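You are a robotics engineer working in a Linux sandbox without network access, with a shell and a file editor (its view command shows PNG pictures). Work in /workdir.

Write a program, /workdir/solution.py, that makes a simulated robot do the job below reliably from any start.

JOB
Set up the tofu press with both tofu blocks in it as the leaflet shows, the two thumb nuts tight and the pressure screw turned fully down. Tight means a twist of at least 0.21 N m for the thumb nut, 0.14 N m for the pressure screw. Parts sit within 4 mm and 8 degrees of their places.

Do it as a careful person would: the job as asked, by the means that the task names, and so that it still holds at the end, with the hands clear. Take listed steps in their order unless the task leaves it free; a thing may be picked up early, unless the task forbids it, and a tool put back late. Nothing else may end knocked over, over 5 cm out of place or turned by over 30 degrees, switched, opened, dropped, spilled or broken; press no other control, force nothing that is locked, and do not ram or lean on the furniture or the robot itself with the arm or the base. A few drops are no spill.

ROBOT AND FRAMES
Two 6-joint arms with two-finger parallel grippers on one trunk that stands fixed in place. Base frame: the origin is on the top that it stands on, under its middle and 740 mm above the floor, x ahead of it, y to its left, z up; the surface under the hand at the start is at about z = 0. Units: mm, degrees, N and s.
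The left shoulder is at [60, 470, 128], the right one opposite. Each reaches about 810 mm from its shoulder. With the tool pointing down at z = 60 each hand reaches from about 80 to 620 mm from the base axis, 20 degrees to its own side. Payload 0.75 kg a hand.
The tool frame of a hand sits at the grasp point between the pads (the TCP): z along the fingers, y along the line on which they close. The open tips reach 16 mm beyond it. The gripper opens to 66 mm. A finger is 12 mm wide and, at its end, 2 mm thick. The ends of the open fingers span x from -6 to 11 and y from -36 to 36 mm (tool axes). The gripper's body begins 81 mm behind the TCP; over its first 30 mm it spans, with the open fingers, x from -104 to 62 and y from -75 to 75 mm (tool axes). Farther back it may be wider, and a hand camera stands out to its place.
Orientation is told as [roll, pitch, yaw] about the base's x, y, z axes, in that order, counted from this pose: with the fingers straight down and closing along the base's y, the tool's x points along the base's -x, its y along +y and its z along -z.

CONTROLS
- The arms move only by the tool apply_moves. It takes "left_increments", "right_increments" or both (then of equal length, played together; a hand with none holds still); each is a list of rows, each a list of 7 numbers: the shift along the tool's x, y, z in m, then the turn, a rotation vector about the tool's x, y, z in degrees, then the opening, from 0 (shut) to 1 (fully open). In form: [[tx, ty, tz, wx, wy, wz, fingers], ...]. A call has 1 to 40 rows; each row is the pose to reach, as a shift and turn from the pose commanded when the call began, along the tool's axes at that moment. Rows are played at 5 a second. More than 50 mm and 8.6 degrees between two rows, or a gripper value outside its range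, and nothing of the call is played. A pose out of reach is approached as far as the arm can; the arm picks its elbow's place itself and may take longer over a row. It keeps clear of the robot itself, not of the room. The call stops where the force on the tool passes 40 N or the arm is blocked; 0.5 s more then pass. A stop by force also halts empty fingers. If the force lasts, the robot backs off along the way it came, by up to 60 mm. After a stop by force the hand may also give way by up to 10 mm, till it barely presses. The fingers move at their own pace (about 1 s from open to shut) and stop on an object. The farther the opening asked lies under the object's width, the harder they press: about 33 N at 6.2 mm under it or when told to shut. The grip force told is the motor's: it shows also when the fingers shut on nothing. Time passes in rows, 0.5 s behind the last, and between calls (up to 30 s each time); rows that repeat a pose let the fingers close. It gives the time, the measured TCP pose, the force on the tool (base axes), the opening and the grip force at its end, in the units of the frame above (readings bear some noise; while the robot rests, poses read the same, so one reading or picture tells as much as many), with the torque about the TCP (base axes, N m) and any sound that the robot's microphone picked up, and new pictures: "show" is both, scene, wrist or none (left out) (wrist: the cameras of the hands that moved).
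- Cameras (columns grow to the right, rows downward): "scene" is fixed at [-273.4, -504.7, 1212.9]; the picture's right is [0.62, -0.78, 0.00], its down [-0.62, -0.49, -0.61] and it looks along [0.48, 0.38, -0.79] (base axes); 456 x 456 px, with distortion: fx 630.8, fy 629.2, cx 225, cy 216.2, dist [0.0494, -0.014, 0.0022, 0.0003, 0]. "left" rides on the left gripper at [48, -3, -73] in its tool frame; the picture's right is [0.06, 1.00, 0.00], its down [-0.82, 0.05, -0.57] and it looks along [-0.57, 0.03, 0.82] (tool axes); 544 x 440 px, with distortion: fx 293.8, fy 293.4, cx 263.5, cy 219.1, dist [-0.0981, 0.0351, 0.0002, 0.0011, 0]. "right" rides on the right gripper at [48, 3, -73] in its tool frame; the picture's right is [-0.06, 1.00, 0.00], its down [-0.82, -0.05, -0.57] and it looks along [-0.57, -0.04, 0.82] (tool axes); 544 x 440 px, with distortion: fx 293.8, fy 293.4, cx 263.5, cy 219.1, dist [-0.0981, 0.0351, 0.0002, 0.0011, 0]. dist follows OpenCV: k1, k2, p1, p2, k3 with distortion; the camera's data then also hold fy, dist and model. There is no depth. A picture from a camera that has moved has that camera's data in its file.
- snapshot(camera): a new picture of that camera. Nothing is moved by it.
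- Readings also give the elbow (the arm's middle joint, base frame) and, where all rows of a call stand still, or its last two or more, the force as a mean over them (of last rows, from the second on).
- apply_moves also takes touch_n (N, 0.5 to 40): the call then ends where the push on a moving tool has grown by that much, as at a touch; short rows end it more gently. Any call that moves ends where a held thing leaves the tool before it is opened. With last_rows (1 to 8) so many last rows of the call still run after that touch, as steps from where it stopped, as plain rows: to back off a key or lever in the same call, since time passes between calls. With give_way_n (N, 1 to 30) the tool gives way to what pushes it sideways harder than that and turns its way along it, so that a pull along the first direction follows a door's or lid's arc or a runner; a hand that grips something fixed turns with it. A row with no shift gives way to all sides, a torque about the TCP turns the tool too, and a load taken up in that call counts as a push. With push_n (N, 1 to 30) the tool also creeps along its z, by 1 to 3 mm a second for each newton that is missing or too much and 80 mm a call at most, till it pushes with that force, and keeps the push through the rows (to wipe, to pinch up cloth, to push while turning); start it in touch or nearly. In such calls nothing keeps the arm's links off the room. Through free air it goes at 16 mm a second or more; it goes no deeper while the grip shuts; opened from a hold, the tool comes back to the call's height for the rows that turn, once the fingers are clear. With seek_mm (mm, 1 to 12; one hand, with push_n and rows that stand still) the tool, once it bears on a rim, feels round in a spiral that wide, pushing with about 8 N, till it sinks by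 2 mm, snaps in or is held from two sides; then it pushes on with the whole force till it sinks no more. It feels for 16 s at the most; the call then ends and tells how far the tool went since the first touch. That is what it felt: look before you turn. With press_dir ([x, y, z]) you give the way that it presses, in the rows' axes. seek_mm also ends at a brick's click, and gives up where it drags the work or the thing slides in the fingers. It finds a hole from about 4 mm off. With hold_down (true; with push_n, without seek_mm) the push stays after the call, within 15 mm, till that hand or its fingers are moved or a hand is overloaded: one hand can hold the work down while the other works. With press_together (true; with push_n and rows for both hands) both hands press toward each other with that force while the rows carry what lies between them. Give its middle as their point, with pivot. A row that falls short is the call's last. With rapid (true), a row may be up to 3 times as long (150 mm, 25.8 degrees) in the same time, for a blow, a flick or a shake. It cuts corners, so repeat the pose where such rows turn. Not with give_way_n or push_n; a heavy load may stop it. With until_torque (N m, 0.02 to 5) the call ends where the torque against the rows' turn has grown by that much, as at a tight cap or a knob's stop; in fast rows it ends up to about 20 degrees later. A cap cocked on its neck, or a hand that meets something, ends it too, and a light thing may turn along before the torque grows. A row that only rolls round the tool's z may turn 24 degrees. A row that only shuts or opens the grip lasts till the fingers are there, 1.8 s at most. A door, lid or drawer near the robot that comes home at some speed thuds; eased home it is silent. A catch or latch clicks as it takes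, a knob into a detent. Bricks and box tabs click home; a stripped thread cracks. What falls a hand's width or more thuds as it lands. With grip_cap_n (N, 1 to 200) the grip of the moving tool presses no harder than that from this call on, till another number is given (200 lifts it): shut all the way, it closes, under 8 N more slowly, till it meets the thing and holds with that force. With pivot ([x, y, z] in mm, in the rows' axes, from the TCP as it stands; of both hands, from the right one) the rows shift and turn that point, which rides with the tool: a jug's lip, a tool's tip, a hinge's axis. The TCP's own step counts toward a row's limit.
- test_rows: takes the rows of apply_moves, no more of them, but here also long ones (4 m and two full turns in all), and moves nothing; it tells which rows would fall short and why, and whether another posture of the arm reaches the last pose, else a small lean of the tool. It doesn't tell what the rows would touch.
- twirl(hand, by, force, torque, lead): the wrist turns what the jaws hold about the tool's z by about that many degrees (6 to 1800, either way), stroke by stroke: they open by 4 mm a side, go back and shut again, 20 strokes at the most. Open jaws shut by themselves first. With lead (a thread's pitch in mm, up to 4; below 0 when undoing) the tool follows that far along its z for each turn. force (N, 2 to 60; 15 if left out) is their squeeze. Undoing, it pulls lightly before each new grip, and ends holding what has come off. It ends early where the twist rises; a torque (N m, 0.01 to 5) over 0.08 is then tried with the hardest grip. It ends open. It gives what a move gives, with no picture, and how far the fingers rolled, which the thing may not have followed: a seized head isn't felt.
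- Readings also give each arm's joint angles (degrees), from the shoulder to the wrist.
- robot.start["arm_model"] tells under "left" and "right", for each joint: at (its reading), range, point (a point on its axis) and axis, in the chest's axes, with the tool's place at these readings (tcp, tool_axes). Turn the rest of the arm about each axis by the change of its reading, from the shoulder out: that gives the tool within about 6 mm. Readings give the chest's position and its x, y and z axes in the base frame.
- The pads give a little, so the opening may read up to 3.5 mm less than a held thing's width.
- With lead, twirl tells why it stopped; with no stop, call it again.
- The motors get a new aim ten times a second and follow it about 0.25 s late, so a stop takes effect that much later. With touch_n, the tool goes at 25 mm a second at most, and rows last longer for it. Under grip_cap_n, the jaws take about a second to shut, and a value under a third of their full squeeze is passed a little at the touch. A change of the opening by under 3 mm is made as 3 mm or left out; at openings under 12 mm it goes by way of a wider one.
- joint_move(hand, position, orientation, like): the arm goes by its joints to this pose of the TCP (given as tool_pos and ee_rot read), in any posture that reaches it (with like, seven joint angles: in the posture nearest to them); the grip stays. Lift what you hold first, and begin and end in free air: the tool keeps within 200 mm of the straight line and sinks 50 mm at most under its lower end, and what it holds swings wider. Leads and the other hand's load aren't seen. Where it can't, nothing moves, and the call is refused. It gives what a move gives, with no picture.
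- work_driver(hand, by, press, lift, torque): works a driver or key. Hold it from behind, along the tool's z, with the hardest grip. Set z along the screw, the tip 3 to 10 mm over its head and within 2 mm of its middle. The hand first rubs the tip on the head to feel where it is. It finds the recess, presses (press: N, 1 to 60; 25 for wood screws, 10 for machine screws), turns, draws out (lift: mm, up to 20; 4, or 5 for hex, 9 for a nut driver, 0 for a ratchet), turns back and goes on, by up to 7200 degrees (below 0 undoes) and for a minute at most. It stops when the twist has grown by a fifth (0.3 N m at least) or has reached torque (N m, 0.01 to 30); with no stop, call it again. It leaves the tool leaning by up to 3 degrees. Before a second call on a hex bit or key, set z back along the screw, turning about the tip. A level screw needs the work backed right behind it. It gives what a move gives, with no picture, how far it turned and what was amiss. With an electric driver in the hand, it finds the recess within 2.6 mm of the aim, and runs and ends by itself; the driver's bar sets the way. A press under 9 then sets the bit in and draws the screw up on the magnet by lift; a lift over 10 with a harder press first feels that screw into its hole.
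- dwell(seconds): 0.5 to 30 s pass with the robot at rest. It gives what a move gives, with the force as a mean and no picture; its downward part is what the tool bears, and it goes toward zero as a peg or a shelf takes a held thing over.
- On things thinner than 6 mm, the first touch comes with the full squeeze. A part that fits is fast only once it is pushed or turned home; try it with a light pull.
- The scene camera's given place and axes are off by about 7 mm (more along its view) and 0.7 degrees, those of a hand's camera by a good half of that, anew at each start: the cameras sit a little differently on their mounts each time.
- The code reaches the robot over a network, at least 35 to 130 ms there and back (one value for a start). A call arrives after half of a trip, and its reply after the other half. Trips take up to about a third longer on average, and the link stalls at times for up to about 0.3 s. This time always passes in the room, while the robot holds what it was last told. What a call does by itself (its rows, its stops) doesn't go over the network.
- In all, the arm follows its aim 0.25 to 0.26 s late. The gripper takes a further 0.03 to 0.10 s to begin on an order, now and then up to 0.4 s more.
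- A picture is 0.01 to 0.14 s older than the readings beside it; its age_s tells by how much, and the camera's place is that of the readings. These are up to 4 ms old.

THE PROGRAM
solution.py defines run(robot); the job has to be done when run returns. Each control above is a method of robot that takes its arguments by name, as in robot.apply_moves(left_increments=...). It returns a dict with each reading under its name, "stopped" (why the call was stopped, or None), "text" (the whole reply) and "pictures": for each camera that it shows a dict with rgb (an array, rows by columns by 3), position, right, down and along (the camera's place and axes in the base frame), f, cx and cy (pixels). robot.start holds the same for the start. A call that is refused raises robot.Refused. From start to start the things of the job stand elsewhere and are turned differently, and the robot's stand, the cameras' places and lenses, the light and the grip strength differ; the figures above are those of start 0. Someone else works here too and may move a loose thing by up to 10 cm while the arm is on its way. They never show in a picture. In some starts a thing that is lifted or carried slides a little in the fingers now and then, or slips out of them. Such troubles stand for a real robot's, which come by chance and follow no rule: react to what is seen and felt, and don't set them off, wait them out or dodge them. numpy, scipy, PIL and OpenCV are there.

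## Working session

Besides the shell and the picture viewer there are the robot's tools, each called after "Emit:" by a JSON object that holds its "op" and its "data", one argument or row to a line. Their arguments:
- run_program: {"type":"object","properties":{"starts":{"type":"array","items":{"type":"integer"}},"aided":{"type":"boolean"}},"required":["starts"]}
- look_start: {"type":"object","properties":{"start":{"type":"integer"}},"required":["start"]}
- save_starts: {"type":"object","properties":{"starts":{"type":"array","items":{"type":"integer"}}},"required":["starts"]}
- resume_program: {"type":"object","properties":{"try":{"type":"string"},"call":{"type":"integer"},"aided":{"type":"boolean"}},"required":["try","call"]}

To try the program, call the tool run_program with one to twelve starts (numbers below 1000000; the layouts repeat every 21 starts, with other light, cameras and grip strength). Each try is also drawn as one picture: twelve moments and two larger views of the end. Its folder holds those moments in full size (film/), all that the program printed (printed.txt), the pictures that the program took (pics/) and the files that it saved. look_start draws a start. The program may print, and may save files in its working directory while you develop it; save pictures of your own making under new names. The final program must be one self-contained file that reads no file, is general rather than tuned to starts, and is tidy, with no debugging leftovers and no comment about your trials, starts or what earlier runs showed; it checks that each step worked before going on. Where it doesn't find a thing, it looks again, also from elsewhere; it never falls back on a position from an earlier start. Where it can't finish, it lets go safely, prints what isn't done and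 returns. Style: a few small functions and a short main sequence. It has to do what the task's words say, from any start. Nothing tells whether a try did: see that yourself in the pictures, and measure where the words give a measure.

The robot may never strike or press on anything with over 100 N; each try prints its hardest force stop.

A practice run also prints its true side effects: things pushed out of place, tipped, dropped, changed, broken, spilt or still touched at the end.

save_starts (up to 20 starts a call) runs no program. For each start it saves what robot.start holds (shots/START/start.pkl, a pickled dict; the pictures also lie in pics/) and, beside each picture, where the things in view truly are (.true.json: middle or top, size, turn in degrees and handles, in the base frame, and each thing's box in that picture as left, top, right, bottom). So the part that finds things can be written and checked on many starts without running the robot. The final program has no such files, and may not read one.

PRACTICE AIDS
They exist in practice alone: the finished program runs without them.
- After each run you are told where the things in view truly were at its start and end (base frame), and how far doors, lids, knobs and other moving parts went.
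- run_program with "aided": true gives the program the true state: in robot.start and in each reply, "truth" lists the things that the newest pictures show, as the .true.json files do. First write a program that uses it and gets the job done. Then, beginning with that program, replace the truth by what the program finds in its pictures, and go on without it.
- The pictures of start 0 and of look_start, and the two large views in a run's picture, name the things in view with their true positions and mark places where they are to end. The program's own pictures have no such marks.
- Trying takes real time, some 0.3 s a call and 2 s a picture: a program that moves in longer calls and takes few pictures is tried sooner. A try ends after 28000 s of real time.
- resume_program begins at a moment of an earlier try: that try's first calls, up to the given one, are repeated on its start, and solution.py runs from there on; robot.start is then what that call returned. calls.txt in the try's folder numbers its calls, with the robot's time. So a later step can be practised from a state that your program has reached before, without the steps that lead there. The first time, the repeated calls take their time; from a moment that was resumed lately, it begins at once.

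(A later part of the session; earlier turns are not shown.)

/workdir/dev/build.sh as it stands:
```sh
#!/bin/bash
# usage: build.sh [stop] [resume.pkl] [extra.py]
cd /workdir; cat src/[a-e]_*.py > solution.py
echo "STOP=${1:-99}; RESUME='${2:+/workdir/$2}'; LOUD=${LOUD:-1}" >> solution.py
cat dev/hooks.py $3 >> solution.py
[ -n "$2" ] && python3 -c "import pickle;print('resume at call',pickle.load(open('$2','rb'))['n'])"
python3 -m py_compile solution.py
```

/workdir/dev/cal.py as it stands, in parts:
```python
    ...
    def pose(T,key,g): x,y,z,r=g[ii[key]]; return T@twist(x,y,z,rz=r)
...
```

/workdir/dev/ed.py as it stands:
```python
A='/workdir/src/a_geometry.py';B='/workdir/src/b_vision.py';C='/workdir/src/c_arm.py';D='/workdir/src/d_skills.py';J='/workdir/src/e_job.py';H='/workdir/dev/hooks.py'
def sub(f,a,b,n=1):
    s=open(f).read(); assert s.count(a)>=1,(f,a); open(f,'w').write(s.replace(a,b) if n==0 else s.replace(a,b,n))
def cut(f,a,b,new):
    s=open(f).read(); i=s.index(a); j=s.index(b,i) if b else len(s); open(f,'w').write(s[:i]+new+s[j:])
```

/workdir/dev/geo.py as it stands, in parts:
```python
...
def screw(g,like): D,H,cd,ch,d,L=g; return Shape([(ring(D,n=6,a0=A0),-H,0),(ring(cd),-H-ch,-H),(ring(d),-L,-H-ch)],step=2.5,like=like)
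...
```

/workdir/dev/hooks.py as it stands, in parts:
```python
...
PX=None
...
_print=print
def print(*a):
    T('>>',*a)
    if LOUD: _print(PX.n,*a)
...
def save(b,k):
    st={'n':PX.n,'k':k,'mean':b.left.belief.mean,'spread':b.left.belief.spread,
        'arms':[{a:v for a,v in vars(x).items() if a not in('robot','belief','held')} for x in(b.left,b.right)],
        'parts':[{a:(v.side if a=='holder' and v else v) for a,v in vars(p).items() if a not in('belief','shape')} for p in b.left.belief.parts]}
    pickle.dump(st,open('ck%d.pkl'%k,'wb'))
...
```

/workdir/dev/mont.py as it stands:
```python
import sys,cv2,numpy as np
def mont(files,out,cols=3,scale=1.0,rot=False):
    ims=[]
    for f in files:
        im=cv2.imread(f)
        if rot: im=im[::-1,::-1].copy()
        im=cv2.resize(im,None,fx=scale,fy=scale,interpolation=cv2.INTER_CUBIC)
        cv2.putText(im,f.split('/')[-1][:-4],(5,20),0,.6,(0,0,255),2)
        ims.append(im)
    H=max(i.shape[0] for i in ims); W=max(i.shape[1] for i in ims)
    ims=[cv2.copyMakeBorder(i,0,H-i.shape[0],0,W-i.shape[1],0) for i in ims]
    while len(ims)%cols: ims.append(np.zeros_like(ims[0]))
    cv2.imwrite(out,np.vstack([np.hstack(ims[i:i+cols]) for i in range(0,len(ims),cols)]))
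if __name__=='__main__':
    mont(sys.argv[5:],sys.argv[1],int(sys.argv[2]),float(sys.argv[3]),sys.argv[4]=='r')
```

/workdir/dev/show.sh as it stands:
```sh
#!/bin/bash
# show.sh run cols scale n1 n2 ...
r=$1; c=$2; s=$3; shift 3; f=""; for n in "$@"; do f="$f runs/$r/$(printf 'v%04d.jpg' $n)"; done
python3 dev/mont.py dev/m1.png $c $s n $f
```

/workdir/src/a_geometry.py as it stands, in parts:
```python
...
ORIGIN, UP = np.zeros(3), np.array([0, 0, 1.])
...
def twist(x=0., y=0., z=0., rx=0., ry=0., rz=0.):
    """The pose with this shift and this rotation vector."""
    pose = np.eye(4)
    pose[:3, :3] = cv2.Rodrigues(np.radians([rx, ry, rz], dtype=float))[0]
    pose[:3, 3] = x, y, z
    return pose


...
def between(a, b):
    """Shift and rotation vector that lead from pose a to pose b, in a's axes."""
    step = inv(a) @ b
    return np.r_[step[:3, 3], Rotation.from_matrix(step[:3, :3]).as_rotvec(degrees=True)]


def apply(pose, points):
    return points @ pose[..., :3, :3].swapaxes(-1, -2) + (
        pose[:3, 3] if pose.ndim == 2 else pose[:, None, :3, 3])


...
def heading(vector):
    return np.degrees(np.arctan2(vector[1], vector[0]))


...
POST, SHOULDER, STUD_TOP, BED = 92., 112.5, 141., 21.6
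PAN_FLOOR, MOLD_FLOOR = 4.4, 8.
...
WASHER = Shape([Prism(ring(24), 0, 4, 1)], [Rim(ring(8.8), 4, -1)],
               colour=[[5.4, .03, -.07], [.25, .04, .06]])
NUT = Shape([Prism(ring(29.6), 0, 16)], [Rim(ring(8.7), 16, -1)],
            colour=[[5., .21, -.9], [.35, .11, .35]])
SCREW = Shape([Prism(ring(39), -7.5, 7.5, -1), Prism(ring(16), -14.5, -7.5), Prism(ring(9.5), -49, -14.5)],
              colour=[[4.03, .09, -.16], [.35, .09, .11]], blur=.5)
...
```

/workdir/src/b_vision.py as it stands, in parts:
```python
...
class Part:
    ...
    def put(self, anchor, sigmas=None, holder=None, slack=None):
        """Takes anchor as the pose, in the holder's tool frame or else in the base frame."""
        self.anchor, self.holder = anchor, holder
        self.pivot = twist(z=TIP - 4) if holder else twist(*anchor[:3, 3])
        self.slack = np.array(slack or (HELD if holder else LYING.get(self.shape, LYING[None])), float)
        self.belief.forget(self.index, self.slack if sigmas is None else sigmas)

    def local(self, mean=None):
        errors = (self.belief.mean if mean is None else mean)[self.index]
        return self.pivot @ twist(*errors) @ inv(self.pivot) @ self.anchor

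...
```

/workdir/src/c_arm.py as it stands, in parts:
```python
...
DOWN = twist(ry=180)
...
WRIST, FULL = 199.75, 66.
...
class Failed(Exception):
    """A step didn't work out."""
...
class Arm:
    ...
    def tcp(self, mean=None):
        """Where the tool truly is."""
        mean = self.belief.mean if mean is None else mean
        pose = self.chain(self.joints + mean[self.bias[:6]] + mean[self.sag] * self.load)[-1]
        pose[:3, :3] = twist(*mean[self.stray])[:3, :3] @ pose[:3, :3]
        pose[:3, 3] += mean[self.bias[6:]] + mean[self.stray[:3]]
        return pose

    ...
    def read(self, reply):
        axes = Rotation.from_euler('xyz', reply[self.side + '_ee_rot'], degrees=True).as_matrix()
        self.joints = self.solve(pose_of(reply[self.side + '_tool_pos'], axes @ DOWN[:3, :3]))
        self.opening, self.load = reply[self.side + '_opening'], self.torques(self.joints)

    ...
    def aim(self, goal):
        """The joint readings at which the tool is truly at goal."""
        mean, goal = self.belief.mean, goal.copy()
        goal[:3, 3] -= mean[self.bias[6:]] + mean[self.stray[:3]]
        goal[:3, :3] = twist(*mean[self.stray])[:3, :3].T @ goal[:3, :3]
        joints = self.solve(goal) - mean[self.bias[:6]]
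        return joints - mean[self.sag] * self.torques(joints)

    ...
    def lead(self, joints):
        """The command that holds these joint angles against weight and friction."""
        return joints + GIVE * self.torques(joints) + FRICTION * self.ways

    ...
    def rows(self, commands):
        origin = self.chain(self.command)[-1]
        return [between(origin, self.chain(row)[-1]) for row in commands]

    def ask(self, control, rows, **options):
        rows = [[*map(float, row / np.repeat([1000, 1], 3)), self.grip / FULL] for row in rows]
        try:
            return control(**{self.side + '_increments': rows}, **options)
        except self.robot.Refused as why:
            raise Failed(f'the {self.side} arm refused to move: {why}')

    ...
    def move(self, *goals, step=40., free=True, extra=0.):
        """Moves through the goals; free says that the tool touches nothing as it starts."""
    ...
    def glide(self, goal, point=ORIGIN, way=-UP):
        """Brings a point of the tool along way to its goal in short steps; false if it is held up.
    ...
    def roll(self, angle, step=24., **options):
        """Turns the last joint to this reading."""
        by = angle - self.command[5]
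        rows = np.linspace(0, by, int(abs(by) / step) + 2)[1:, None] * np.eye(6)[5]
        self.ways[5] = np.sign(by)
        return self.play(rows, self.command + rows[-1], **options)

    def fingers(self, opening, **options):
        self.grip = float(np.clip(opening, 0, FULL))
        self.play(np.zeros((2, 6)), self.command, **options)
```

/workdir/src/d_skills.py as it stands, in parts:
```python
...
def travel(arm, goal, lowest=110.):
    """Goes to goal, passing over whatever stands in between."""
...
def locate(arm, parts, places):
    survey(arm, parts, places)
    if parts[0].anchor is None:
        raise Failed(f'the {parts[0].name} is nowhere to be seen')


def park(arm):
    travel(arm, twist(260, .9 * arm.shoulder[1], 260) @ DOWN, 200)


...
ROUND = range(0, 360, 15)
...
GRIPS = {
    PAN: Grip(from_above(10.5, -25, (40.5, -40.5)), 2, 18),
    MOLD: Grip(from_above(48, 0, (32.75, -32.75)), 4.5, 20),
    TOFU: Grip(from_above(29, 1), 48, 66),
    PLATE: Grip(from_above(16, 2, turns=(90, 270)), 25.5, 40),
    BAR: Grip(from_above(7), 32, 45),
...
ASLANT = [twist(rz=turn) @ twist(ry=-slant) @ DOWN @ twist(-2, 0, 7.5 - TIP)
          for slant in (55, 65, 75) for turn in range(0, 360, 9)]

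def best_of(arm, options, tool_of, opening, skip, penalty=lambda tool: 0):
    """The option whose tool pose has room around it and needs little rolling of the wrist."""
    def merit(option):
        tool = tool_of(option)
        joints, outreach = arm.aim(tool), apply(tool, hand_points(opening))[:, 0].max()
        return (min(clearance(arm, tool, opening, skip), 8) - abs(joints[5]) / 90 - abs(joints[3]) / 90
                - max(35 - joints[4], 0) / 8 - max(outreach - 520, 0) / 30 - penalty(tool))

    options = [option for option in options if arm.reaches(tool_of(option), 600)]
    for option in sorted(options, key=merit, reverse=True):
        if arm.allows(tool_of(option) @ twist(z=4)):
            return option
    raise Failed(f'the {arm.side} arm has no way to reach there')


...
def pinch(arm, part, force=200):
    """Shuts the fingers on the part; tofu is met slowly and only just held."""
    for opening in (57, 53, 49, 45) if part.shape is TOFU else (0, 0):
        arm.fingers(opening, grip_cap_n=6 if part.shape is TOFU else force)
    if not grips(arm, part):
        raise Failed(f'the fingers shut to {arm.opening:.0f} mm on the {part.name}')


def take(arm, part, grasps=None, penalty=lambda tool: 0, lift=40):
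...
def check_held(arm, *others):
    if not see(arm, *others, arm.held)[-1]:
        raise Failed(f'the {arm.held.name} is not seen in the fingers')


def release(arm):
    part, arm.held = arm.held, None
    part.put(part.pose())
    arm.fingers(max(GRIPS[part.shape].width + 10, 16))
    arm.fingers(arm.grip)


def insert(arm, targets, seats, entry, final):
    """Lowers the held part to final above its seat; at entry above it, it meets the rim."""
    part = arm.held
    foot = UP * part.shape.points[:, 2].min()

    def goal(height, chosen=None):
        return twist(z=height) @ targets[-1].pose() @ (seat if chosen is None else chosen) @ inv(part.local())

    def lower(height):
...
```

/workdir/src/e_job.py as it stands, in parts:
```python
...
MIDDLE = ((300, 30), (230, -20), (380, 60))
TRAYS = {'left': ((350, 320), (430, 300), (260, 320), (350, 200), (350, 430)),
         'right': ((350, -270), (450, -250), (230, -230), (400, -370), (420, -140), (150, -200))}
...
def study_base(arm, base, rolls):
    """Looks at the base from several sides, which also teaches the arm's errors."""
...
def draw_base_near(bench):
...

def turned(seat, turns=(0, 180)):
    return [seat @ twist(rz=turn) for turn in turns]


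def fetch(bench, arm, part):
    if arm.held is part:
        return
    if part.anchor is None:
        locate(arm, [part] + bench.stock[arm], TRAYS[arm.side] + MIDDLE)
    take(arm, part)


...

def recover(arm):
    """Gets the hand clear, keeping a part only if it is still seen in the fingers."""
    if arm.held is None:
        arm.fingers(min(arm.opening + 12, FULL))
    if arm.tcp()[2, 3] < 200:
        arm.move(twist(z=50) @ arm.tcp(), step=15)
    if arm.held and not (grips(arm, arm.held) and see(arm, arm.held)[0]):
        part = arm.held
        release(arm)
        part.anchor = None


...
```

View /workdir/dev/m1.png

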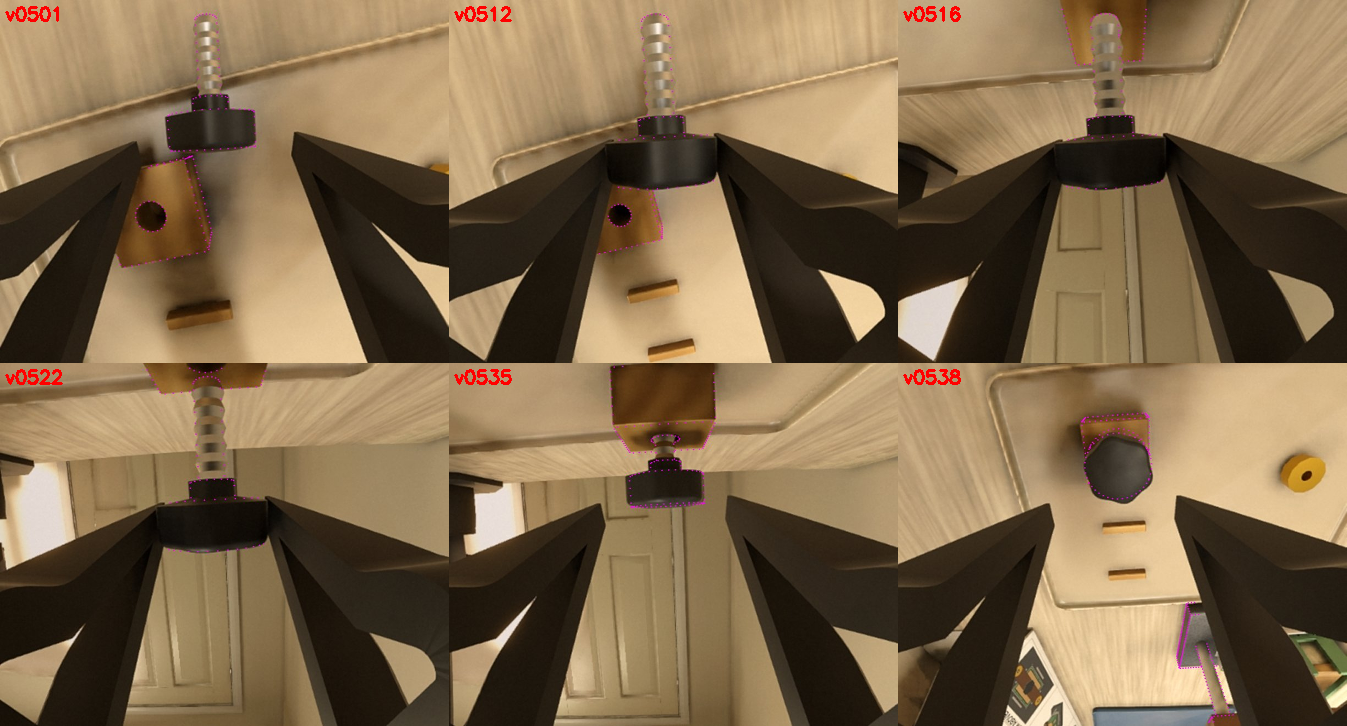

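```bash
cd /workdir && python3 - <<'EOF'
exec(open('dev/ed.py').read())
cut(D,"def insert(arm","",'''# The seat is a pose on the last of the marks; entry is the height over it at which the rim is met.
Place = namedtuple('Place', 'marks seat entry')


def seated(place):
    return place.marks[-1].pose() @ place.seat


def over(arm, place, height):
    """The tool pose that holds the part at this height over its seat."""
    return twist(z=height) @ seated(place) @ inv(arm.held.local())


def best_way_round(arm, place):
    """Turns the seat so that the hand has room and its camera faces the marks."""
    def blind(tool):
        return max(apply(inv(tool), place.marks[-1].pose()[:3, 3])[0], 0) / 15 * (tool[2, 2] < -.9)

    turns = ROUND if arm.held.shape in (WASHER, NUT, SCREW) else (0, 180)
    places = [place._replace(seat=place.seat @ twist(rz=turn)) for turn in turns]
    return best_of(arm, places, lambda one: over(arm, one, one.entry + 10), arm.opening, [], blind)


def lower(arm, place, height):
    """Lowers the held part toward this height over its seat and tells how high it then is."""
    foot = apply(arm.held.local(), UP * arm.held.shape.points[:, 2].min())
    arm.glide(over(arm, place, height), foot)
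    print('lowered', height, (arm.held.pose() - seated(place))[:3, 3], between(arm.held.pose(), seated(place))[3:])
    return (arm.held.pose() - seated(place))[2, 3]


def line_up(arm, place):
    """Brings the held part just over the rim, looking twice on the way."""
    aslant = over(arm, place, 0)[2, 2] > -.9
    travel(arm, over(arm, place, place.entry + 38) @ twist(z=-15 * aslant, ry=28 * aslant))
    check_held(arm, *place.marks)
    arm.move(over(arm, place, place.entry + 22))
    lower(arm, place, place.entry + 6)
    check_held(arm, *place.marks)


def insert(arm, place, drop=0.):
    """Lowers the held part past the rim and lets it go at this height over its seat."""
    place = best_way_round(arm, place)
    for _ in range(5):
        line_up(arm, place)
        if lower(arm, place, place.entry - 6) < place.entry - 2.5:
            lower(arm, place, drop)
            release(arm)
            arm.move(arm.tcp() @ twist(z=-45), step=20, free=False)
            return place
        arm.move(twist(z=20) @ arm.tcp(), free=False)
    raise Failed(f'the {arm.held.name} does not go in')


def offset(arm, part, place):
    """Looks how far the part is off its seat."""
    part.put(seated(place), (1.5, 1.5, .7, .3, .3, 1.5), slack=(3, 3, 3, 3, 3, 3))
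    arm.fingers(FULL)
    for back in (0, 50):
        if back:
            arm.move(arm.tcp() @ twist(z=-back))
        if see(arm, *place.marks, part)[-1]:
            print(part.name, 'off', between(seated(place), part.pose()))
            return between(seated(place), part.pose())
    part.anchor = None
    raise Failed(f'the {part.name} is not in its place')


def confirm(arm, part, place, within=3.):
    off = offset(arm, part, place)
    if norm(off[:2]) > within or abs(off[2]) > 3.5 or norm(off[3:5]) > 3:
        raise Failed(f'the {part.name} does not sit right')


# ---------------------------------------------------------------- threads

STROKE = 160


def start_thread(arm, place):
    """Sets the held nut or screw on, turns it back and forth, and tries it with a light pull."""
    place = best_way_round(arm, place)
    for _ in range(5):
        line_up(arm, place)
        lower(arm, place, place.entry - 7)
        arm.roll(-STROKE)
        arm.roll(STROKE, until_torque=.15)
        before = arm.tcp()
        arm.move(twist(z=7) @ before, free=False)
        risen = (arm.tcp() - before)[2, 3]
        print('pull', risen, (arm.held.pose() - seated(place))[:3, 3])
        if risen < 3:
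            arm.move(before, free=False)
            release(arm)
            return
        arm.move(twist(z=20) @ arm.tcp())
    raise Failed(f'the thread of the {arm.held.name} does not take')


def regrip(arm, part, place, force):
    """Takes the nut or screw anew with the wrist wound back; tells its height over the seat."""
    grasp, height = GRIPS[part.shape].grasps[0], (part.pose() - seated(place))[2, 3]
    arm.grip = GRIPS[part.shape].opening + 4
    upright = seated(place) @ twist(z=height + 18) @ grasp
    arm.move(upright @ twist(rz=heading((inv(upright) @ arm.tcp())[:, 0])), free=False)
    arm.roll(-STROKE)
    part.put(twist(z=height) @ seated(place), (.7, .7, 2, .3, .3, 1), slack=(2, 2, 4, 1, 1, 1))
    if not see(arm, *place.marks, part)[-1]:
        raise Failed(f'the {part.name} is not seen on its thread')
    axis = twist(*part.pose()[:3, 3] + UP * grasp[2, 3]) @ DOWN
    goal = axis @ twist(rz=heading((inv(axis) @ arm.tcp())[:, 0]))
    arm.glide(goal)
    pinch(arm, part, force)
    print('regrip', (part.pose() - seated(place))[:3, 3], between(arm.tcp(), goal))
    return (part.pose() - seated(place))[2, 3]


def bears(arm, torque):
    """Turns on in small steps with the hardest grip; true once the twist reaches torque."""
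    arm.fingers(0, grip_cap_n=200)
    for _ in range(int(min(STROKE + 6 - arm.command[5], 60) / 3)):
        moment = arm.roll(arm.command[5] + 3)[arm.side + '_moment'][2]
        print('moment', moment)
        if moment > torque + .2:
            arm.roll(arm.joints[5])
            return True
    return False


def tighten(arm, part, place, torque):
    """Turns a nut or screw down, stroke by stroke, until it is on its seat and bears this torque."""
    for _ in range(16):
        regrip(arm, part, place, 16)
        tight = arm.roll(STROKE - 10, until_torque=.12)['stopped'] and bears(arm, torque)
        arm.fingers(GRIPS[part.shape].opening + 4)
        if tight:
            arm.move(twist(z=40) @ arm.tcp(), step=20, free=False)
            return confirm(arm, part, place)
    raise Failed(f'the {part.name} does not get tight')
''')
cut(J,"def turned(","def recover",'''def fetch(bench, arm, part, *how):
    if arm.held is part:
        return
    if part.anchor is None:
        locate(arm, [part] + bench.stock[arm], TRAYS[arm.side] + MIDDLE)
    take(arm, part, *how)


def stack(bench, arm, part, place, drop=0.):
    fetch(bench, arm, part)
    confirm(arm, part, insert(arm, place, drop))


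def change_hands(bench):
    park(bench.left)
    study_base(bench.right, bench.base, (0, 80, -60))


def stand_screw(bench):
    arm, place = bench.right, Place([bench.holder], twist(z=53.5), 21.5)
    fetch(bench, arm, bench.screw, ASLANT, lambda tool: 8 * abs(tool[2, 1]) - 8 * tool[2, 2])
    confirm(arm, bench.screw, insert(arm, place, 1))


def fasten(bench, part, place, torque):
    arm = bench.right
    if part.anchor is None or part.holder or norm((part.pose() - seated(place))[:2, 3]) > 5:
        fetch(bench, arm, part)
        start_thread(arm, place)
    tighten(arm, part, place, torque)


def steps(b):
    left, right, on_base, in_mold, on_bar = b.left, b.right, [b.base], [b.base, b.mold], [b.bar, b.base]
    return [
        ('base', lambda: draw_base_near(b)),
        ('drip pan', lambda: stack(b, left, b.pan, Place(on_base, twist(z=BED), 9))),
        ('mold', lambda: stack(b, left, b.mold, Place(on_base, twist(z=BED + PAN_FLOOR), 15))),
        ('first tofu block', lambda: stack(b, left, b.tofus[0], Place(in_mold, twist(26, 0, MOLD_FLOOR), 54), 8)),
        ('second tofu block', lambda: stack(b, left, b.tofus[1], Place(in_mold, twist(-26, 0, MOLD_FLOOR), 54), 8)),
        ('hands', lambda: change_hands(b)),
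        ('pressing plate', lambda: stack(b, right, b.plate, Place(in_mold, twist(z=MOLD_FLOOR + 40), 14))),
        ('cross bar', lambda: stack(b, right, b.bar, Place(on_base, twist(z=SHOULDER), 28.5))),
        ('first washer', lambda: stack(b, right, b.washers[0], Place(on_bar, twist(POST, 0, SHOULDER + 16), 12.5), 4)),
        ('second washer', lambda: stack(b, right, b.washers[1], Place(on_bar, twist(-POST, 0, SHOULDER + 16), 12.5), 4)),
        ('first nut', lambda: fasten(b, b.nuts[0], Place(on_bar, twist(POST, 0, SHOULDER + 20), 8.5), .21)),
        ('second nut', lambda: fasten(b, b.nuts[1], Place(on_bar, twist(-POST, 0, SHOULDER + 20), 8.5), .21)),
        ('stand screw', lambda: stand_screw(b)),
        ('screw', lambda: fasten(b, b.screw, Place([b.base, b.bar], twist(z=16 + 14.5), 34.5), .14)),
    ]


''')
sub(D,"def best_of(arm, options, tool_of, opening, skip, penalty=lambda tool: 0):","def best_of(arm, options, tool_of, opening, skip, penalty):")
EOF
cat > dev/e9.py <<'EOF'
def zs(name):
    t=[t for t in PX.truth if name in t['name']]; return [(u['centre'],u['yaw'],u['tilt']) for u in t]
_see=see
def see(arm,*p):
    r=_see(arm,*p); print('   truth',zs('screw'),zs('nut'),zs('plate'),zs('base')); return r
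def after(b):
    arm=b.right; S=steps(b)
    b.screw.put(b.holder.pose()@twist(z=53.5),(1,1,1,1,1,1))
    b.nuts[0].put(b.base.pose()@twist(POST,0,132))
    for k in (11,13):
        save(b,40+k); print('== step',k); S[k][1]()
EOF
LOUD=0 dev/build.sh 10 runs/027_start1/ck32.pkl dev/e9.py
```

```text
resume at call 538
```

Emit:
{"op": "resume_program", "data": {
  "try": "027_start1",
  "call": 538,
  "aided": true
}}

```text
start 1: the program ran to its end; ended at 799 s after 30 calls; force stops 0; side effects: none; picture: runs/028_start1/film.png
truly, at the start (base frame, mm): tofu press base middle [340.0, 75.0, 71.0], turned -12.0 degrees; drip pan middle [263.0, 399.0, 14.0], turned -94.0 degrees; tofu mold middle [366.0, 416.0, 35.0], turned -94.0 degrees; tofu block middle [355.0, 303.0, 24.0], turned 139.0 degrees; tofu block middle [458.0, 341.0, 24.0], turned -94.0 degrees; pressing plate middle [250.0, -147.0, 19.0], turned -78.0 degrees; cross bar middle [326.0, -201.0, 12.0], turned -89.0 degrees; nylon washer middle [423.0, -129.0, 15.0], turned -89.0 degrees; nylon washer middle [424.0, -189.0, 15.0], turned -89.0 degrees; thumb nut middle [377.0, -181.0, 12.0], turned 116.0 degrees; thumb nut middle [275.0, -237.0, 12.0], turned 100.0 degrees; pressure screw middle [386.0, -313.0, 24.0], turned -99.0 degrees; beige prep tray middle [359.0, -200.0, 15.0], turned -89.0 degrees; blue prep tray middle [358.0, 383.0, 6.0], turned -94.0 degrees; tofu press leaflet middle [643.0, 184.0, 133.0], turned -88.0 degrees
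truly, at the end (base frame, mm): tofu press base middle [234.0, -7.0, 71.0], turned 0.0 degrees; drip pan middle [235.0, -7.0, 32.0], turned 0.0 degrees; tofu mold middle [238.0, -9.0, 57.0], turned -1.0 degrees; tofu block middle [264.0, -9.0, 54.0], turned 179.0 degrees; tofu block middle [210.0, -8.0, 54.0], turned -1.0 degrees; pressing plate middle [239.0, -8.0, 89.0], turned -1.0 degrees; cross bar middle [235.0, -7.0, 120.0], turned -180.0 degrees; nylon washer middle [326.0, -8.0, 130.0], turned -53.0 degrees; thumb nut middle [326.0, -8.0, 140.0], turned 111.0 degrees; thumb nut middle [142.0, -7.0, 147.0], turned 132.0 degrees; pressure screw middle [427.0, -259.0, 37.0], turned 103.0 degrees; blue prep tray middle [358.0, 383.0, 6.0], turned -94.0 degrees; napkin middle [322.0, 614.0, 17.0], its own corners [[263.0, 677.0, 1.0], [244.0, 537.0, 1.0], [401.0, 548.0, 1.0], [384.0, 694.0, 1.0]], 25% lying open; beige prep tray middle [359.0, -199.0, 15.0], turned -89.0 degrees
568  ~~~~~~~~~~~~^^^^^^^^^^^^
  File "solution.py", line 953, in start_thread
    arm.roll(-STROKE)
    ~~~~~~~~^^^^^^^^^
  File "solution.py", line 677, in roll
    return self.play(rows, self.command + rows[-1], **options)
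           ~~~~~~~~~^^^^^^^^^^^^^^^^^^^^^^^^^^^^^^^^^^^^^^^^^^
  File "solution.py", line 1221, in play
    def play(s,*a,**k): flush(); return _play(s,*a,**k)
                                        ~~~~~^^^^^^^^^^
  File "solution.py", line 630, in play
    raise Failed(f'the {self.side} arm was stopped: {reply["stopped"]}')
<run_path>.Failed: the right arm was stopped: stopped in row 6 (right hand): the held thing left the tool; the commanded pose is now the measured one
```

```bash
cd /workdir && grep -v 'bias' runs/028_start1/trace.txt | cut -c1-210 | tail -52 | head -42;  dev/show.sh 028_start1 2 0.6 $(ls runs/028_start1/v*.jpg | sed 's/.*v0*//; s/.jpg//' | tail -2)
```

```text
541 test every row is in reach
542 apply r [ 273.3 -231.    83.2] F [0.8 0.5 2.4] M 0.0 op 66.0 0.1 
543    obs thumb nut True 0.00 0.85 0.89 84.00 0.84 0.90 82.00 shift [ 0.2  0.   0.6  0.  -0.  -1. ] at [ 275.  -239.9    4.7]
543 >>    truth [([427.0, -259.0, 37.0], 103.0, 0)] [([326.0, -8.0, 140.0], 111.0, 0), ([275.0, -236.0, 12.0], 101.0, 0)] [([239.0, -8.0, 89.0], 0.0, 0)] [([234.0, -8.0, 71.0], 0.0, 0)]
544 apply r [ 273.6 -232.4   52.9] F [1.5 0.2 2.2] M 0.04 op 50.1 0.1 
545    obs thumb nut True 0.00 0.80 0.81 84.00 0.84 0.81 84.00 shift [-0.   0.   0.1 -0.   0.   0.1] at [ 275.  -239.9    4.8]
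545 >>    truth [([427.0, -259.0, 37.0], 103.0, 0)] [([326.0, -8.0, 140.0], 111.0, 0), ([275.0, -236.0, 12.0], 101.0, 0)] [([239.0, -8.0, 89.0], 0.0, 0)] [([234.0, -8.0, 71.0], 0.0, 0)]
546 apply r [ 274.7 -231.7   48.3] F [-0.4 -0.4  2.5] M -0.06 op 43.9 0.1 
546       glide 27.5 [ -0.4   0.4 -23. ] [-0.2  0.3  0. ] lag 0.0
547 apply r [ 274.8 -231.    43.7] F [1.7 0.9 2.8] M 0.02 op 43.9 0.0 
547       glide 23.0 [ -0.5  -0.3 -18.3] [-0.1  0.3  0.3] lag 0.0
548 apply r [ 273.1 -232.1   38.4] F [0.4 0.2 1.7] M 0.05 op 43.9 0.0 
548       glide 18.3 [  1.2   0.7 -13. ] [ 0.   0.1 -0.3] lag 0.0
549 apply r [ 274.4 -231.2   33.7] F [1.2 0.2 1.7] M -0.09 op 43.9 0.1 
549       glide 13.0 [-0.1 -0.2 -8.3] [-0.1  0.3  0.3] lag 0.0
550 apply r [ 274.3 -231.1   29. ] F [0.8 0.5 2.4] M 0.08 op 43.9 0.1 
550       glide 8.3 [ 0.1 -0.3 -3.6] [-0.   0.4  0.2] lag 0.0
551 apply r [ 274.8 -230.4   25.7] F [0.  1.2 1.8] M 0.06 op 43.9 0.1 
551       glide 3.6 [-0.4 -1.  -0.2] [-0.   0.4  0.1] lag 0.0
552 apply r [ 274.4 -230.9   25.3] F [0.9 1.4 2.3] M 0.08 op 28.5 33.4 {'grip_cap_n': 200}
553 apply r [ 274.4 -231.1   25.3] F [0.1 0.3 2.7] M 0.07 op 28.5 33.1 {'grip_cap_n': 200}
554 apply r [ 273.8 -232.4   65.8] F [ 0.7 -1.2 -4. ] M 0.02 op 28.5 32.8 
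555    obs thumb nut True 0.00 0.67 0.79 62.00 0.78 0.79 64.00 shift [ 0.7  0.6 -0.8  2.1 -2.6 -0.1] at [ 275.3 -240.2   45. ]
555 >>    truth [([427.0, -259.0, 37.0], 103.0, 0)] [([326.0, -8.0, 140.0], 111.0, 0), ([274.0, -237.0, 53.0], 101.0, 0)] [([239.0, -8.0, 89.0], 0.0, 0)] [([234.0, -8.0, 71.0], 0.0, 0)]
556 test every row is in reach
557 apply r [135.7   1.3 202.1] F [-0.8 -9.7 -4.1] M 0.04 op 28.5 33.1 
558    obs cross bar True 0.00 0.93 0.76 153.00 0.93 0.76 153.00 shift [ 0. -0. -0.  0. -0. -0.] at [235.6  -8.5 114. ]
558    obs base True 0.00 0.99 0.77 168.00 0.99 0.77 168.00 shift [-0.  0. -0. -0.  0. -0.] at [235.5  -8.9   0.2]
558    obs thumb nut True 1.00 0.53 0.59 64.00 0.65 0.69 64.00 shift [ 0.4  0.5 -1.7 -1.3  1.5  2.5] at [140.   -6.5 181. ]
558 >>    truth [([427.0, -259.0, 37.0], 103.0, 0)] [([326.0, -8.0, 140.0], 111.0, 0), ([140.0, -7.0, 190.0], 131.0, 3)] [([239.0, -8.0, 89.0], 0.0, 0)] [([234.0, -8.0, 71.0], 0.0, 0)]
559 apply r [137.7   0.8 183.3] F [ 1.8 10.6  1.8] M 0.06 op 28.5 33.1 
560 apply r [138.9  -1.6 178.5] F [1.9 9.7 1.6] M 0.04 op 28.5 32.9 
560       glide 15.5 [ -0.2   0.3 -10.7] [-0.5 -0.7 -0. ] lag 0.0
561 apply r [139.   -1.4 175.9] F [0.7 8.3 1.2] M 0.09 op 28.5 33.1 
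561       glide 10.7 [-0.4  0.1 -8.1] [-0.5 -0.6 -0. ] lag 0.5
562 apply r [139.2  -1.3 172.5] F [2.  8.  1.1] M 0.06 op 28.5 32.9 
562       glide 8.1 [-0.6 -0.1 -4.7] [-0.5 -0.5 -0.1] lag 0.6
563 apply r [138.2  -1.9 166.7] F [0.  0.3 0.4] M -0.04 op 28.5 33.5 
563       glide 4.7 [0.6 0.6 1.1] [-0.2 -0.7  0.5] lag 0.0
563 >> lowered 14.5 [-0.6 -0.6 13.4] [ 0.6 -0.4 -0.5]
564    obs cross bar True 1.00 0.83 0.63 86.00 0.99 0.69 74.00 shift [ 0.3  3.8  0.9 12.7  0.7  0. ] at [235.8  -4.7 114.9]
564    obs base True 0.00 0.90 0.68 173.00 0.89 0.68 172.00 shift [ 0.  0.  0. -0. -0.  0.] at [235.5  -8.9   0.2]
```

View /workdir/dev/m1.png

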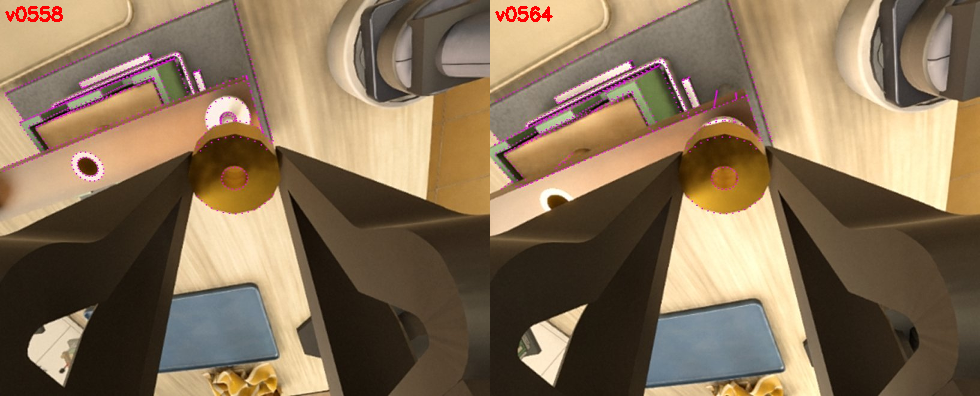

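```bash
cd /workdir && grep -v 'bias' runs/028_start1/trace.txt | cut -c1-230 | tail -12; python3 - <<'EOF'
import pickle,cv2,numpy as np
ims=[]
for n in (545,555,558,564):
    im=cv2.imread('/workdir/runs/028_start1/v%04d.jpg'%n)
    ims.append(cv2.resize(im[130:390,260:520],None,fx=1.5,fy=1.5,interpolation=cv2.INTER_CUBIC))
cv2.imwrite('/workdir/dev/m1.png',np.hstack(ims))
EOF
```

```text
564    obs cross bar True 1.00 0.83 0.63 86.00 0.99 0.69 74.00 shift [ 0.3  3.8  0.9 12.7  0.7  0. ] at [235.8  -4.7 114.9]
564    obs base True 0.00 0.90 0.68 173.00 0.89 0.68 172.00 shift [ 0.  0.  0. -0. -0.  0.] at [235.5  -8.9   0.2]
564    obs thumb nut True 0.00 0.62 0.67 64.00 0.59 0.67 66.00 shift [ 0.  -0.1 -0.  -0.3 -0.1  1. ] at [142.8  -9.5 145.5]
564 >>    truth [([427.0, -259.0, 37.0], 103.0, 0)] [([326.0, -8.0, 140.0], 111.0, 0), ([142.0, -10.0, 155.0], 129.0, 2)] [([239.0, -8.0, 89.0], 0.0, 0)] [([234.0, -8.0, 71.0], 0.0, 0)]
565 apply r [138.9  -2.  161.6] F [1.4 2.8 1.2] M 0.07 op 28.5 32.7 
565       glide 11.7 [-0.1  0.9 -6.6] [-0.5 -0.7 -0.2] lag 0.0
566 apply r [139.   -1.8 161.1] F [0.6 5.  8.9] M -0.04 op 28.5 32.8 
566       glide 6.6 [-0.2  0.6 -6.1] [-0.4 -0.6 -0.2] lag 2.3
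567 apply r [139.1  -1.8 161.1] F [-0.1  4.  10.6] M -0.08 op 28.5 33.2 
567       glide 6.1 [-0.3  0.5 -6. ] [-0.2 -0.4 -0.2] lag 4.8
567 >> lowered 1.5 [ 0.3 -0.5  7.5] [ 0.5 -0.1  0.1]
568 apply r [160.4  -5.1 158.1] F [ 0.4 -0.5  0.6] M 0.05 op 0.0 17.2  stopped in row 6 (right hand): the held thing left the tool; the commanded pose is now the measured one
```

View /workdir/dev/m1.png

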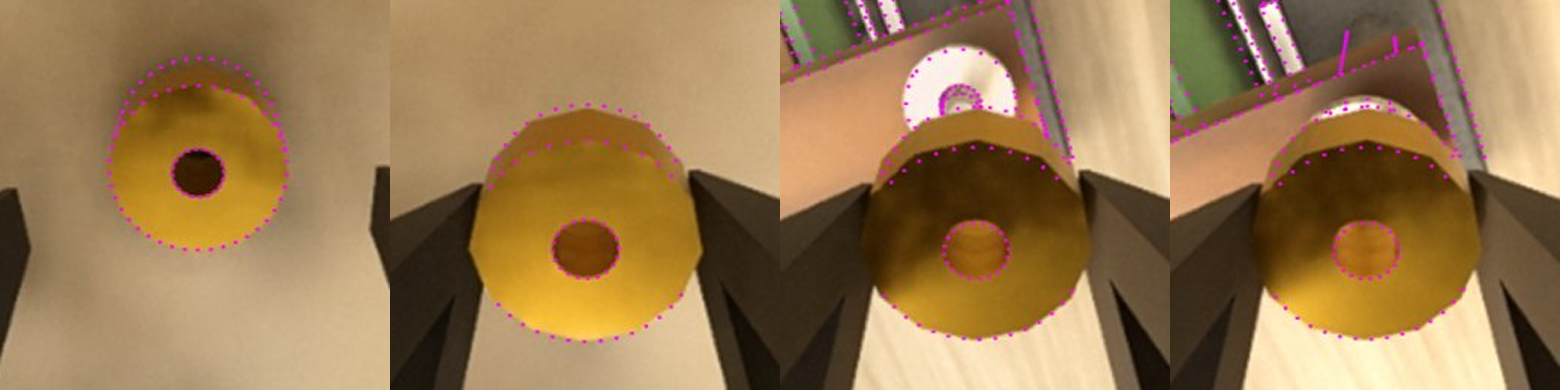

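```bash
cd /workdir && cat > dev/e10.py <<'EOF'
def after(b):
    arm=b.right
    arm.move(twist(200,-50,230)@DOWN)
    shown=False
    for x,y,z in [(140,-2,155),(150,-2,155),(160,-2,155),(170,-2,155),(180,-2,155),(140,-2,185),(140,-30,155),(140,30,155),(155,25,155)]:
        s=''
        for j6 in range(-165,166,22):
            q=arm.aim(twist(x,y,z)@DOWN); q[5]=j6
            path=np.linspace(arm.joints,q,5)[1:]
            t=arm.ask(arm.robot.test_rows,arm.rows(map(arm.lead,path)))['text']
            bad='fall short' in t
            if bad and not shown: shown=True; _print(t)
            s+='X' if bad else '.'
        _print(x,y,z,s,q[0].round())
EOF
LOUD=0 dev/build.sh 0 "" dev/e10.py
```

```text
(no output)
```

Emit:
{"op": "run_program", "data": {
  "starts": [1],
  "aided": true
}}

```text
start 1: the program ran to its end; ended at 14 s after 145 calls; force stops 0; side effects: none; picture: runs/029_start1/film.png
truly, at the start (base frame, mm): tofu press base middle [340.0, 75.0, 71.0], turned -12.0 degrees; drip pan middle [263.0, 399.0, 14.0], turned -94.0 degrees; tofu mold middle [366.0, 416.0, 35.0], turned -94.0 degrees; tofu block middle [355.0, 303.0, 24.0], turned 139.0 degrees; tofu block middle [458.0, 341.0, 24.0], turned -94.0 degrees; pressing plate middle [250.0, -147.0, 19.0], turned -78.0 degrees; cross bar middle [326.0, -201.0, 12.0], turned -89.0 degrees; nylon washer middle [423.0, -129.0, 15.0], turned -89.0 degrees; nylon washer middle [424.0, -189.0, 15.0], turned -89.0 degrees; thumb nut middle [377.0, -181.0, 12.0], turned 116.0 degrees; thumb nut middle [275.0, -237.0, 12.0], turned 100.0 degrees; pressure screw middle [386.0, -313.0, 24.0], turned -99.0 degrees; beige prep tray middle [359.0, -200.0, 15.0], turned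 -89.0 degrees; blue prep tray middle [358.0, 383.0, 6.0], turned -94.0 degrees; tofu press leaflet middle [643.0, 184.0, 133.0], turned -88.0 degrees
truly, at the end (base frame, mm): tofu press base middle [340.0, 75.0, 71.0], turned -12.0 degrees; drip pan middle [263.0, 399.0, 14.0], turned -94.0 degrees; tofu mold middle [366.0, 416.0, 35.0], turned -94.0 degrees; tofu block middle [355.0, 303.0, 24.0], turned 139.0 degrees; tofu block middle [458.0, 341.0, 24.0], turned -94.0 degrees; pressing plate middle [250.0, -147.0, 19.0], turned -78.0 degrees; cross bar middle [326.0, -201.0, 12.0], turned -89.0 degrees; nylon washer middle [423.0, -129.0, 15.0], turned -89.0 degrees; nylon washer middle [424.0, -189.0, 15.0], turned -89.0 degrees; thumb nut middle [377.0, -181.0, 12.0], turned 116.0 degrees; thumb nut middle [275.0, -237.0, 12.0], turned 100.0 degrees; pressure screw middle [386.0, -313.0, 24.0], turned -99.0 degrees; beige prep tray middle [359.0, -200.0, 15.0], turned -89.0 degrees; blue prep tray middle [358.0, 383.0, 6.0], turned -94.0 degrees; tofu press leaflet middle [643.0, 184.0, 133.0], turned -88.0 degrees
right hand would fall short: row 3, 4 (row 3: joint 6 at its end (1 is at the shoulder); short by 9.0 mm and 78.0 degrees; another posture of the arm reaches the last pose)
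140 -2 155 XXX............. 80.0
150 -2 155 XXX............. 79.0
160 -2 155 XXX............. 78.0
170 -2 155 XXX............. 77.0
180 -2 155 XXX............. 76.0
140 -2 185 XXX............. 80.0
140 -30 155 XXX............. 80.0
140 30 155 XXX............. 81.0
155 25 155 XXX............. 79.0
```

```bash
cd /workdir && cat > dev/e11.py <<'EOF'
def after(b):
    arm=b.right; rep=PX.r.dwell(seconds=.5); arm.read(rep); arm.command=arm.lead(arm.joints); arm.grip=0
    _print(arm.joints)
    for k in range(9):
        r=PX.r.apply_moves(right_increments=[[0,0,0,0,0,-15,0]],show='scene' if k in (5,8) else 'none'); arm.read(r)
        _print(arm.joints,np.array(r['right_tool_pos']),np.array(r['right_ft_force']),r['right_opening'],[l for l in r['text'].split('\n') if not l.startswith(('t:','stops so','left','right_','chest','right joints'))])
        if r['stopped']: break
EOF
LOUD=0 dev/build.sh 10 runs/028_start1/ck51.pkl dev/e11.py
```

```text
resume at call 538
```

Emit:
{"op": "resume_program", "data": {
  "try": "028_start1",
  "call": 567,
  "aided": true
}}

```text
start 1: the program ran to its end; ended at 804 s after 7 calls; force stops 0; side effects: none; picture: runs/030_start1/film.png
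truly, at the start (base frame, mm): tofu press base middle [340.0, 75.0, 71.0], turned -12.0 degrees; drip pan middle [263.0, 399.0, 14.0], turned -94.0 degrees; tofu mold middle [366.0, 416.0, 35.0], turned -94.0 degrees; tofu block middle [355.0, 303.0, 24.0], turned 139.0 degrees; tofu block middle [458.0, 341.0, 24.0], turned -94.0 degrees; pressing plate middle [250.0, -147.0, 19.0], turned -78.0 degrees; cross bar middle [326.0, -201.0, 12.0], turned -89.0 degrees; nylon washer middle [423.0, -129.0, 15.0], turned -89.0 degrees; nylon washer middle [424.0, -189.0, 15.0], turned -89.0 degrees; thumb nut middle [377.0, -181.0, 12.0], turned 116.0 degrees; thumb nut middle [275.0, -237.0, 12.0], turned 100.0 degrees; pressure screw middle [386.0, -313.0, 24.0], turned -99.0 degrees; beige prep tray middle [359.0, -200.0, 15.0], turned -89.0 degrees; blue prep tray middle [358.0, 383.0, 6.0], turned -94.0 degrees; tofu press leaflet middle [643.0, 184.0, 133.0], turned -88.0 degrees
truly, at the end (base frame, mm): tofu press base middle [233.0, -6.0, 71.0], turned -1.0 degrees; drip pan middle [234.0, -6.0, 32.0], turned -1.0 degrees; tofu mold middle [237.0, -8.0, 57.0], turned -1.0 degrees; tofu block middle [263.0, -8.0, 54.0], turned 178.0 degrees; tofu block middle [210.0, -7.0, 54.0], turned -1.0 degrees; pressing plate middle [238.0, -7.0, 89.0], turned -1.0 degrees; cross bar middle [234.0, -5.0, 120.0], turned 179.0 degrees; nylon washer middle [325.0, -8.0, 130.0], turned -54.0 degrees; thumb nut middle [325.0, -8.0, 140.0], turned 110.0 degrees; thumb nut middle [141.0, -4.0, 147.0], turned 144.0 degrees; pressure screw middle [427.0, -259.0, 37.0], turned 103.0 degrees; blue prep tray middle [358.0, 383.0, 6.0], turned -94.0 degrees; napkin middle [322.0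, 614.0, 17.0], its own corners [[263.0, 677.0, 1.0], [244.0, 537.0, 1.0], [401.0, 548.0, 1.0], [384.0, 694.0, 1.0]], 25% lying open; beige prep tray middle [359.0, -199.0, 15.0], turned -89.0 degrees
[80.1 23.7 69.7  0.9 86.5  7. ]
[80.  23.7 70.1  1.1 86.  -6.7] [138.2  -1.5 159.3] [-1.1  1.7  9.4] 27.9 []
[ 80.   23.4  70.6   0.9  86.5 -22.3] [138.8  -5.3 159.4] [-1.3 -3.3 10.7] 28.9 []
[ 79.7  23.3  70.7   0.8  87.  -37.5] [141.4  -7.8 159.4] [-0.9 -9.3 10.3] 26.7 []
[ 79.3  23.4  70.6   0.3  87.  -52.7] [146.   -8.3 158.7] [ 1.4 -9.4  3.3] 20.7 []
[ 79.   23.5  70.6   0.2  86.7 -67.9] [149.3  -7.9 158.2] [ 2.  -5.   6.9] 19.6 []
[ 78.3  23.6  70.6  -0.1  86.3 -83.1] [156.4  -7.8 157.3] [0.9 0.  1.1] 0.0 ['stopped in row 1 (right hand): the held thing left the tool; the commanded pose is now the measured one']
```

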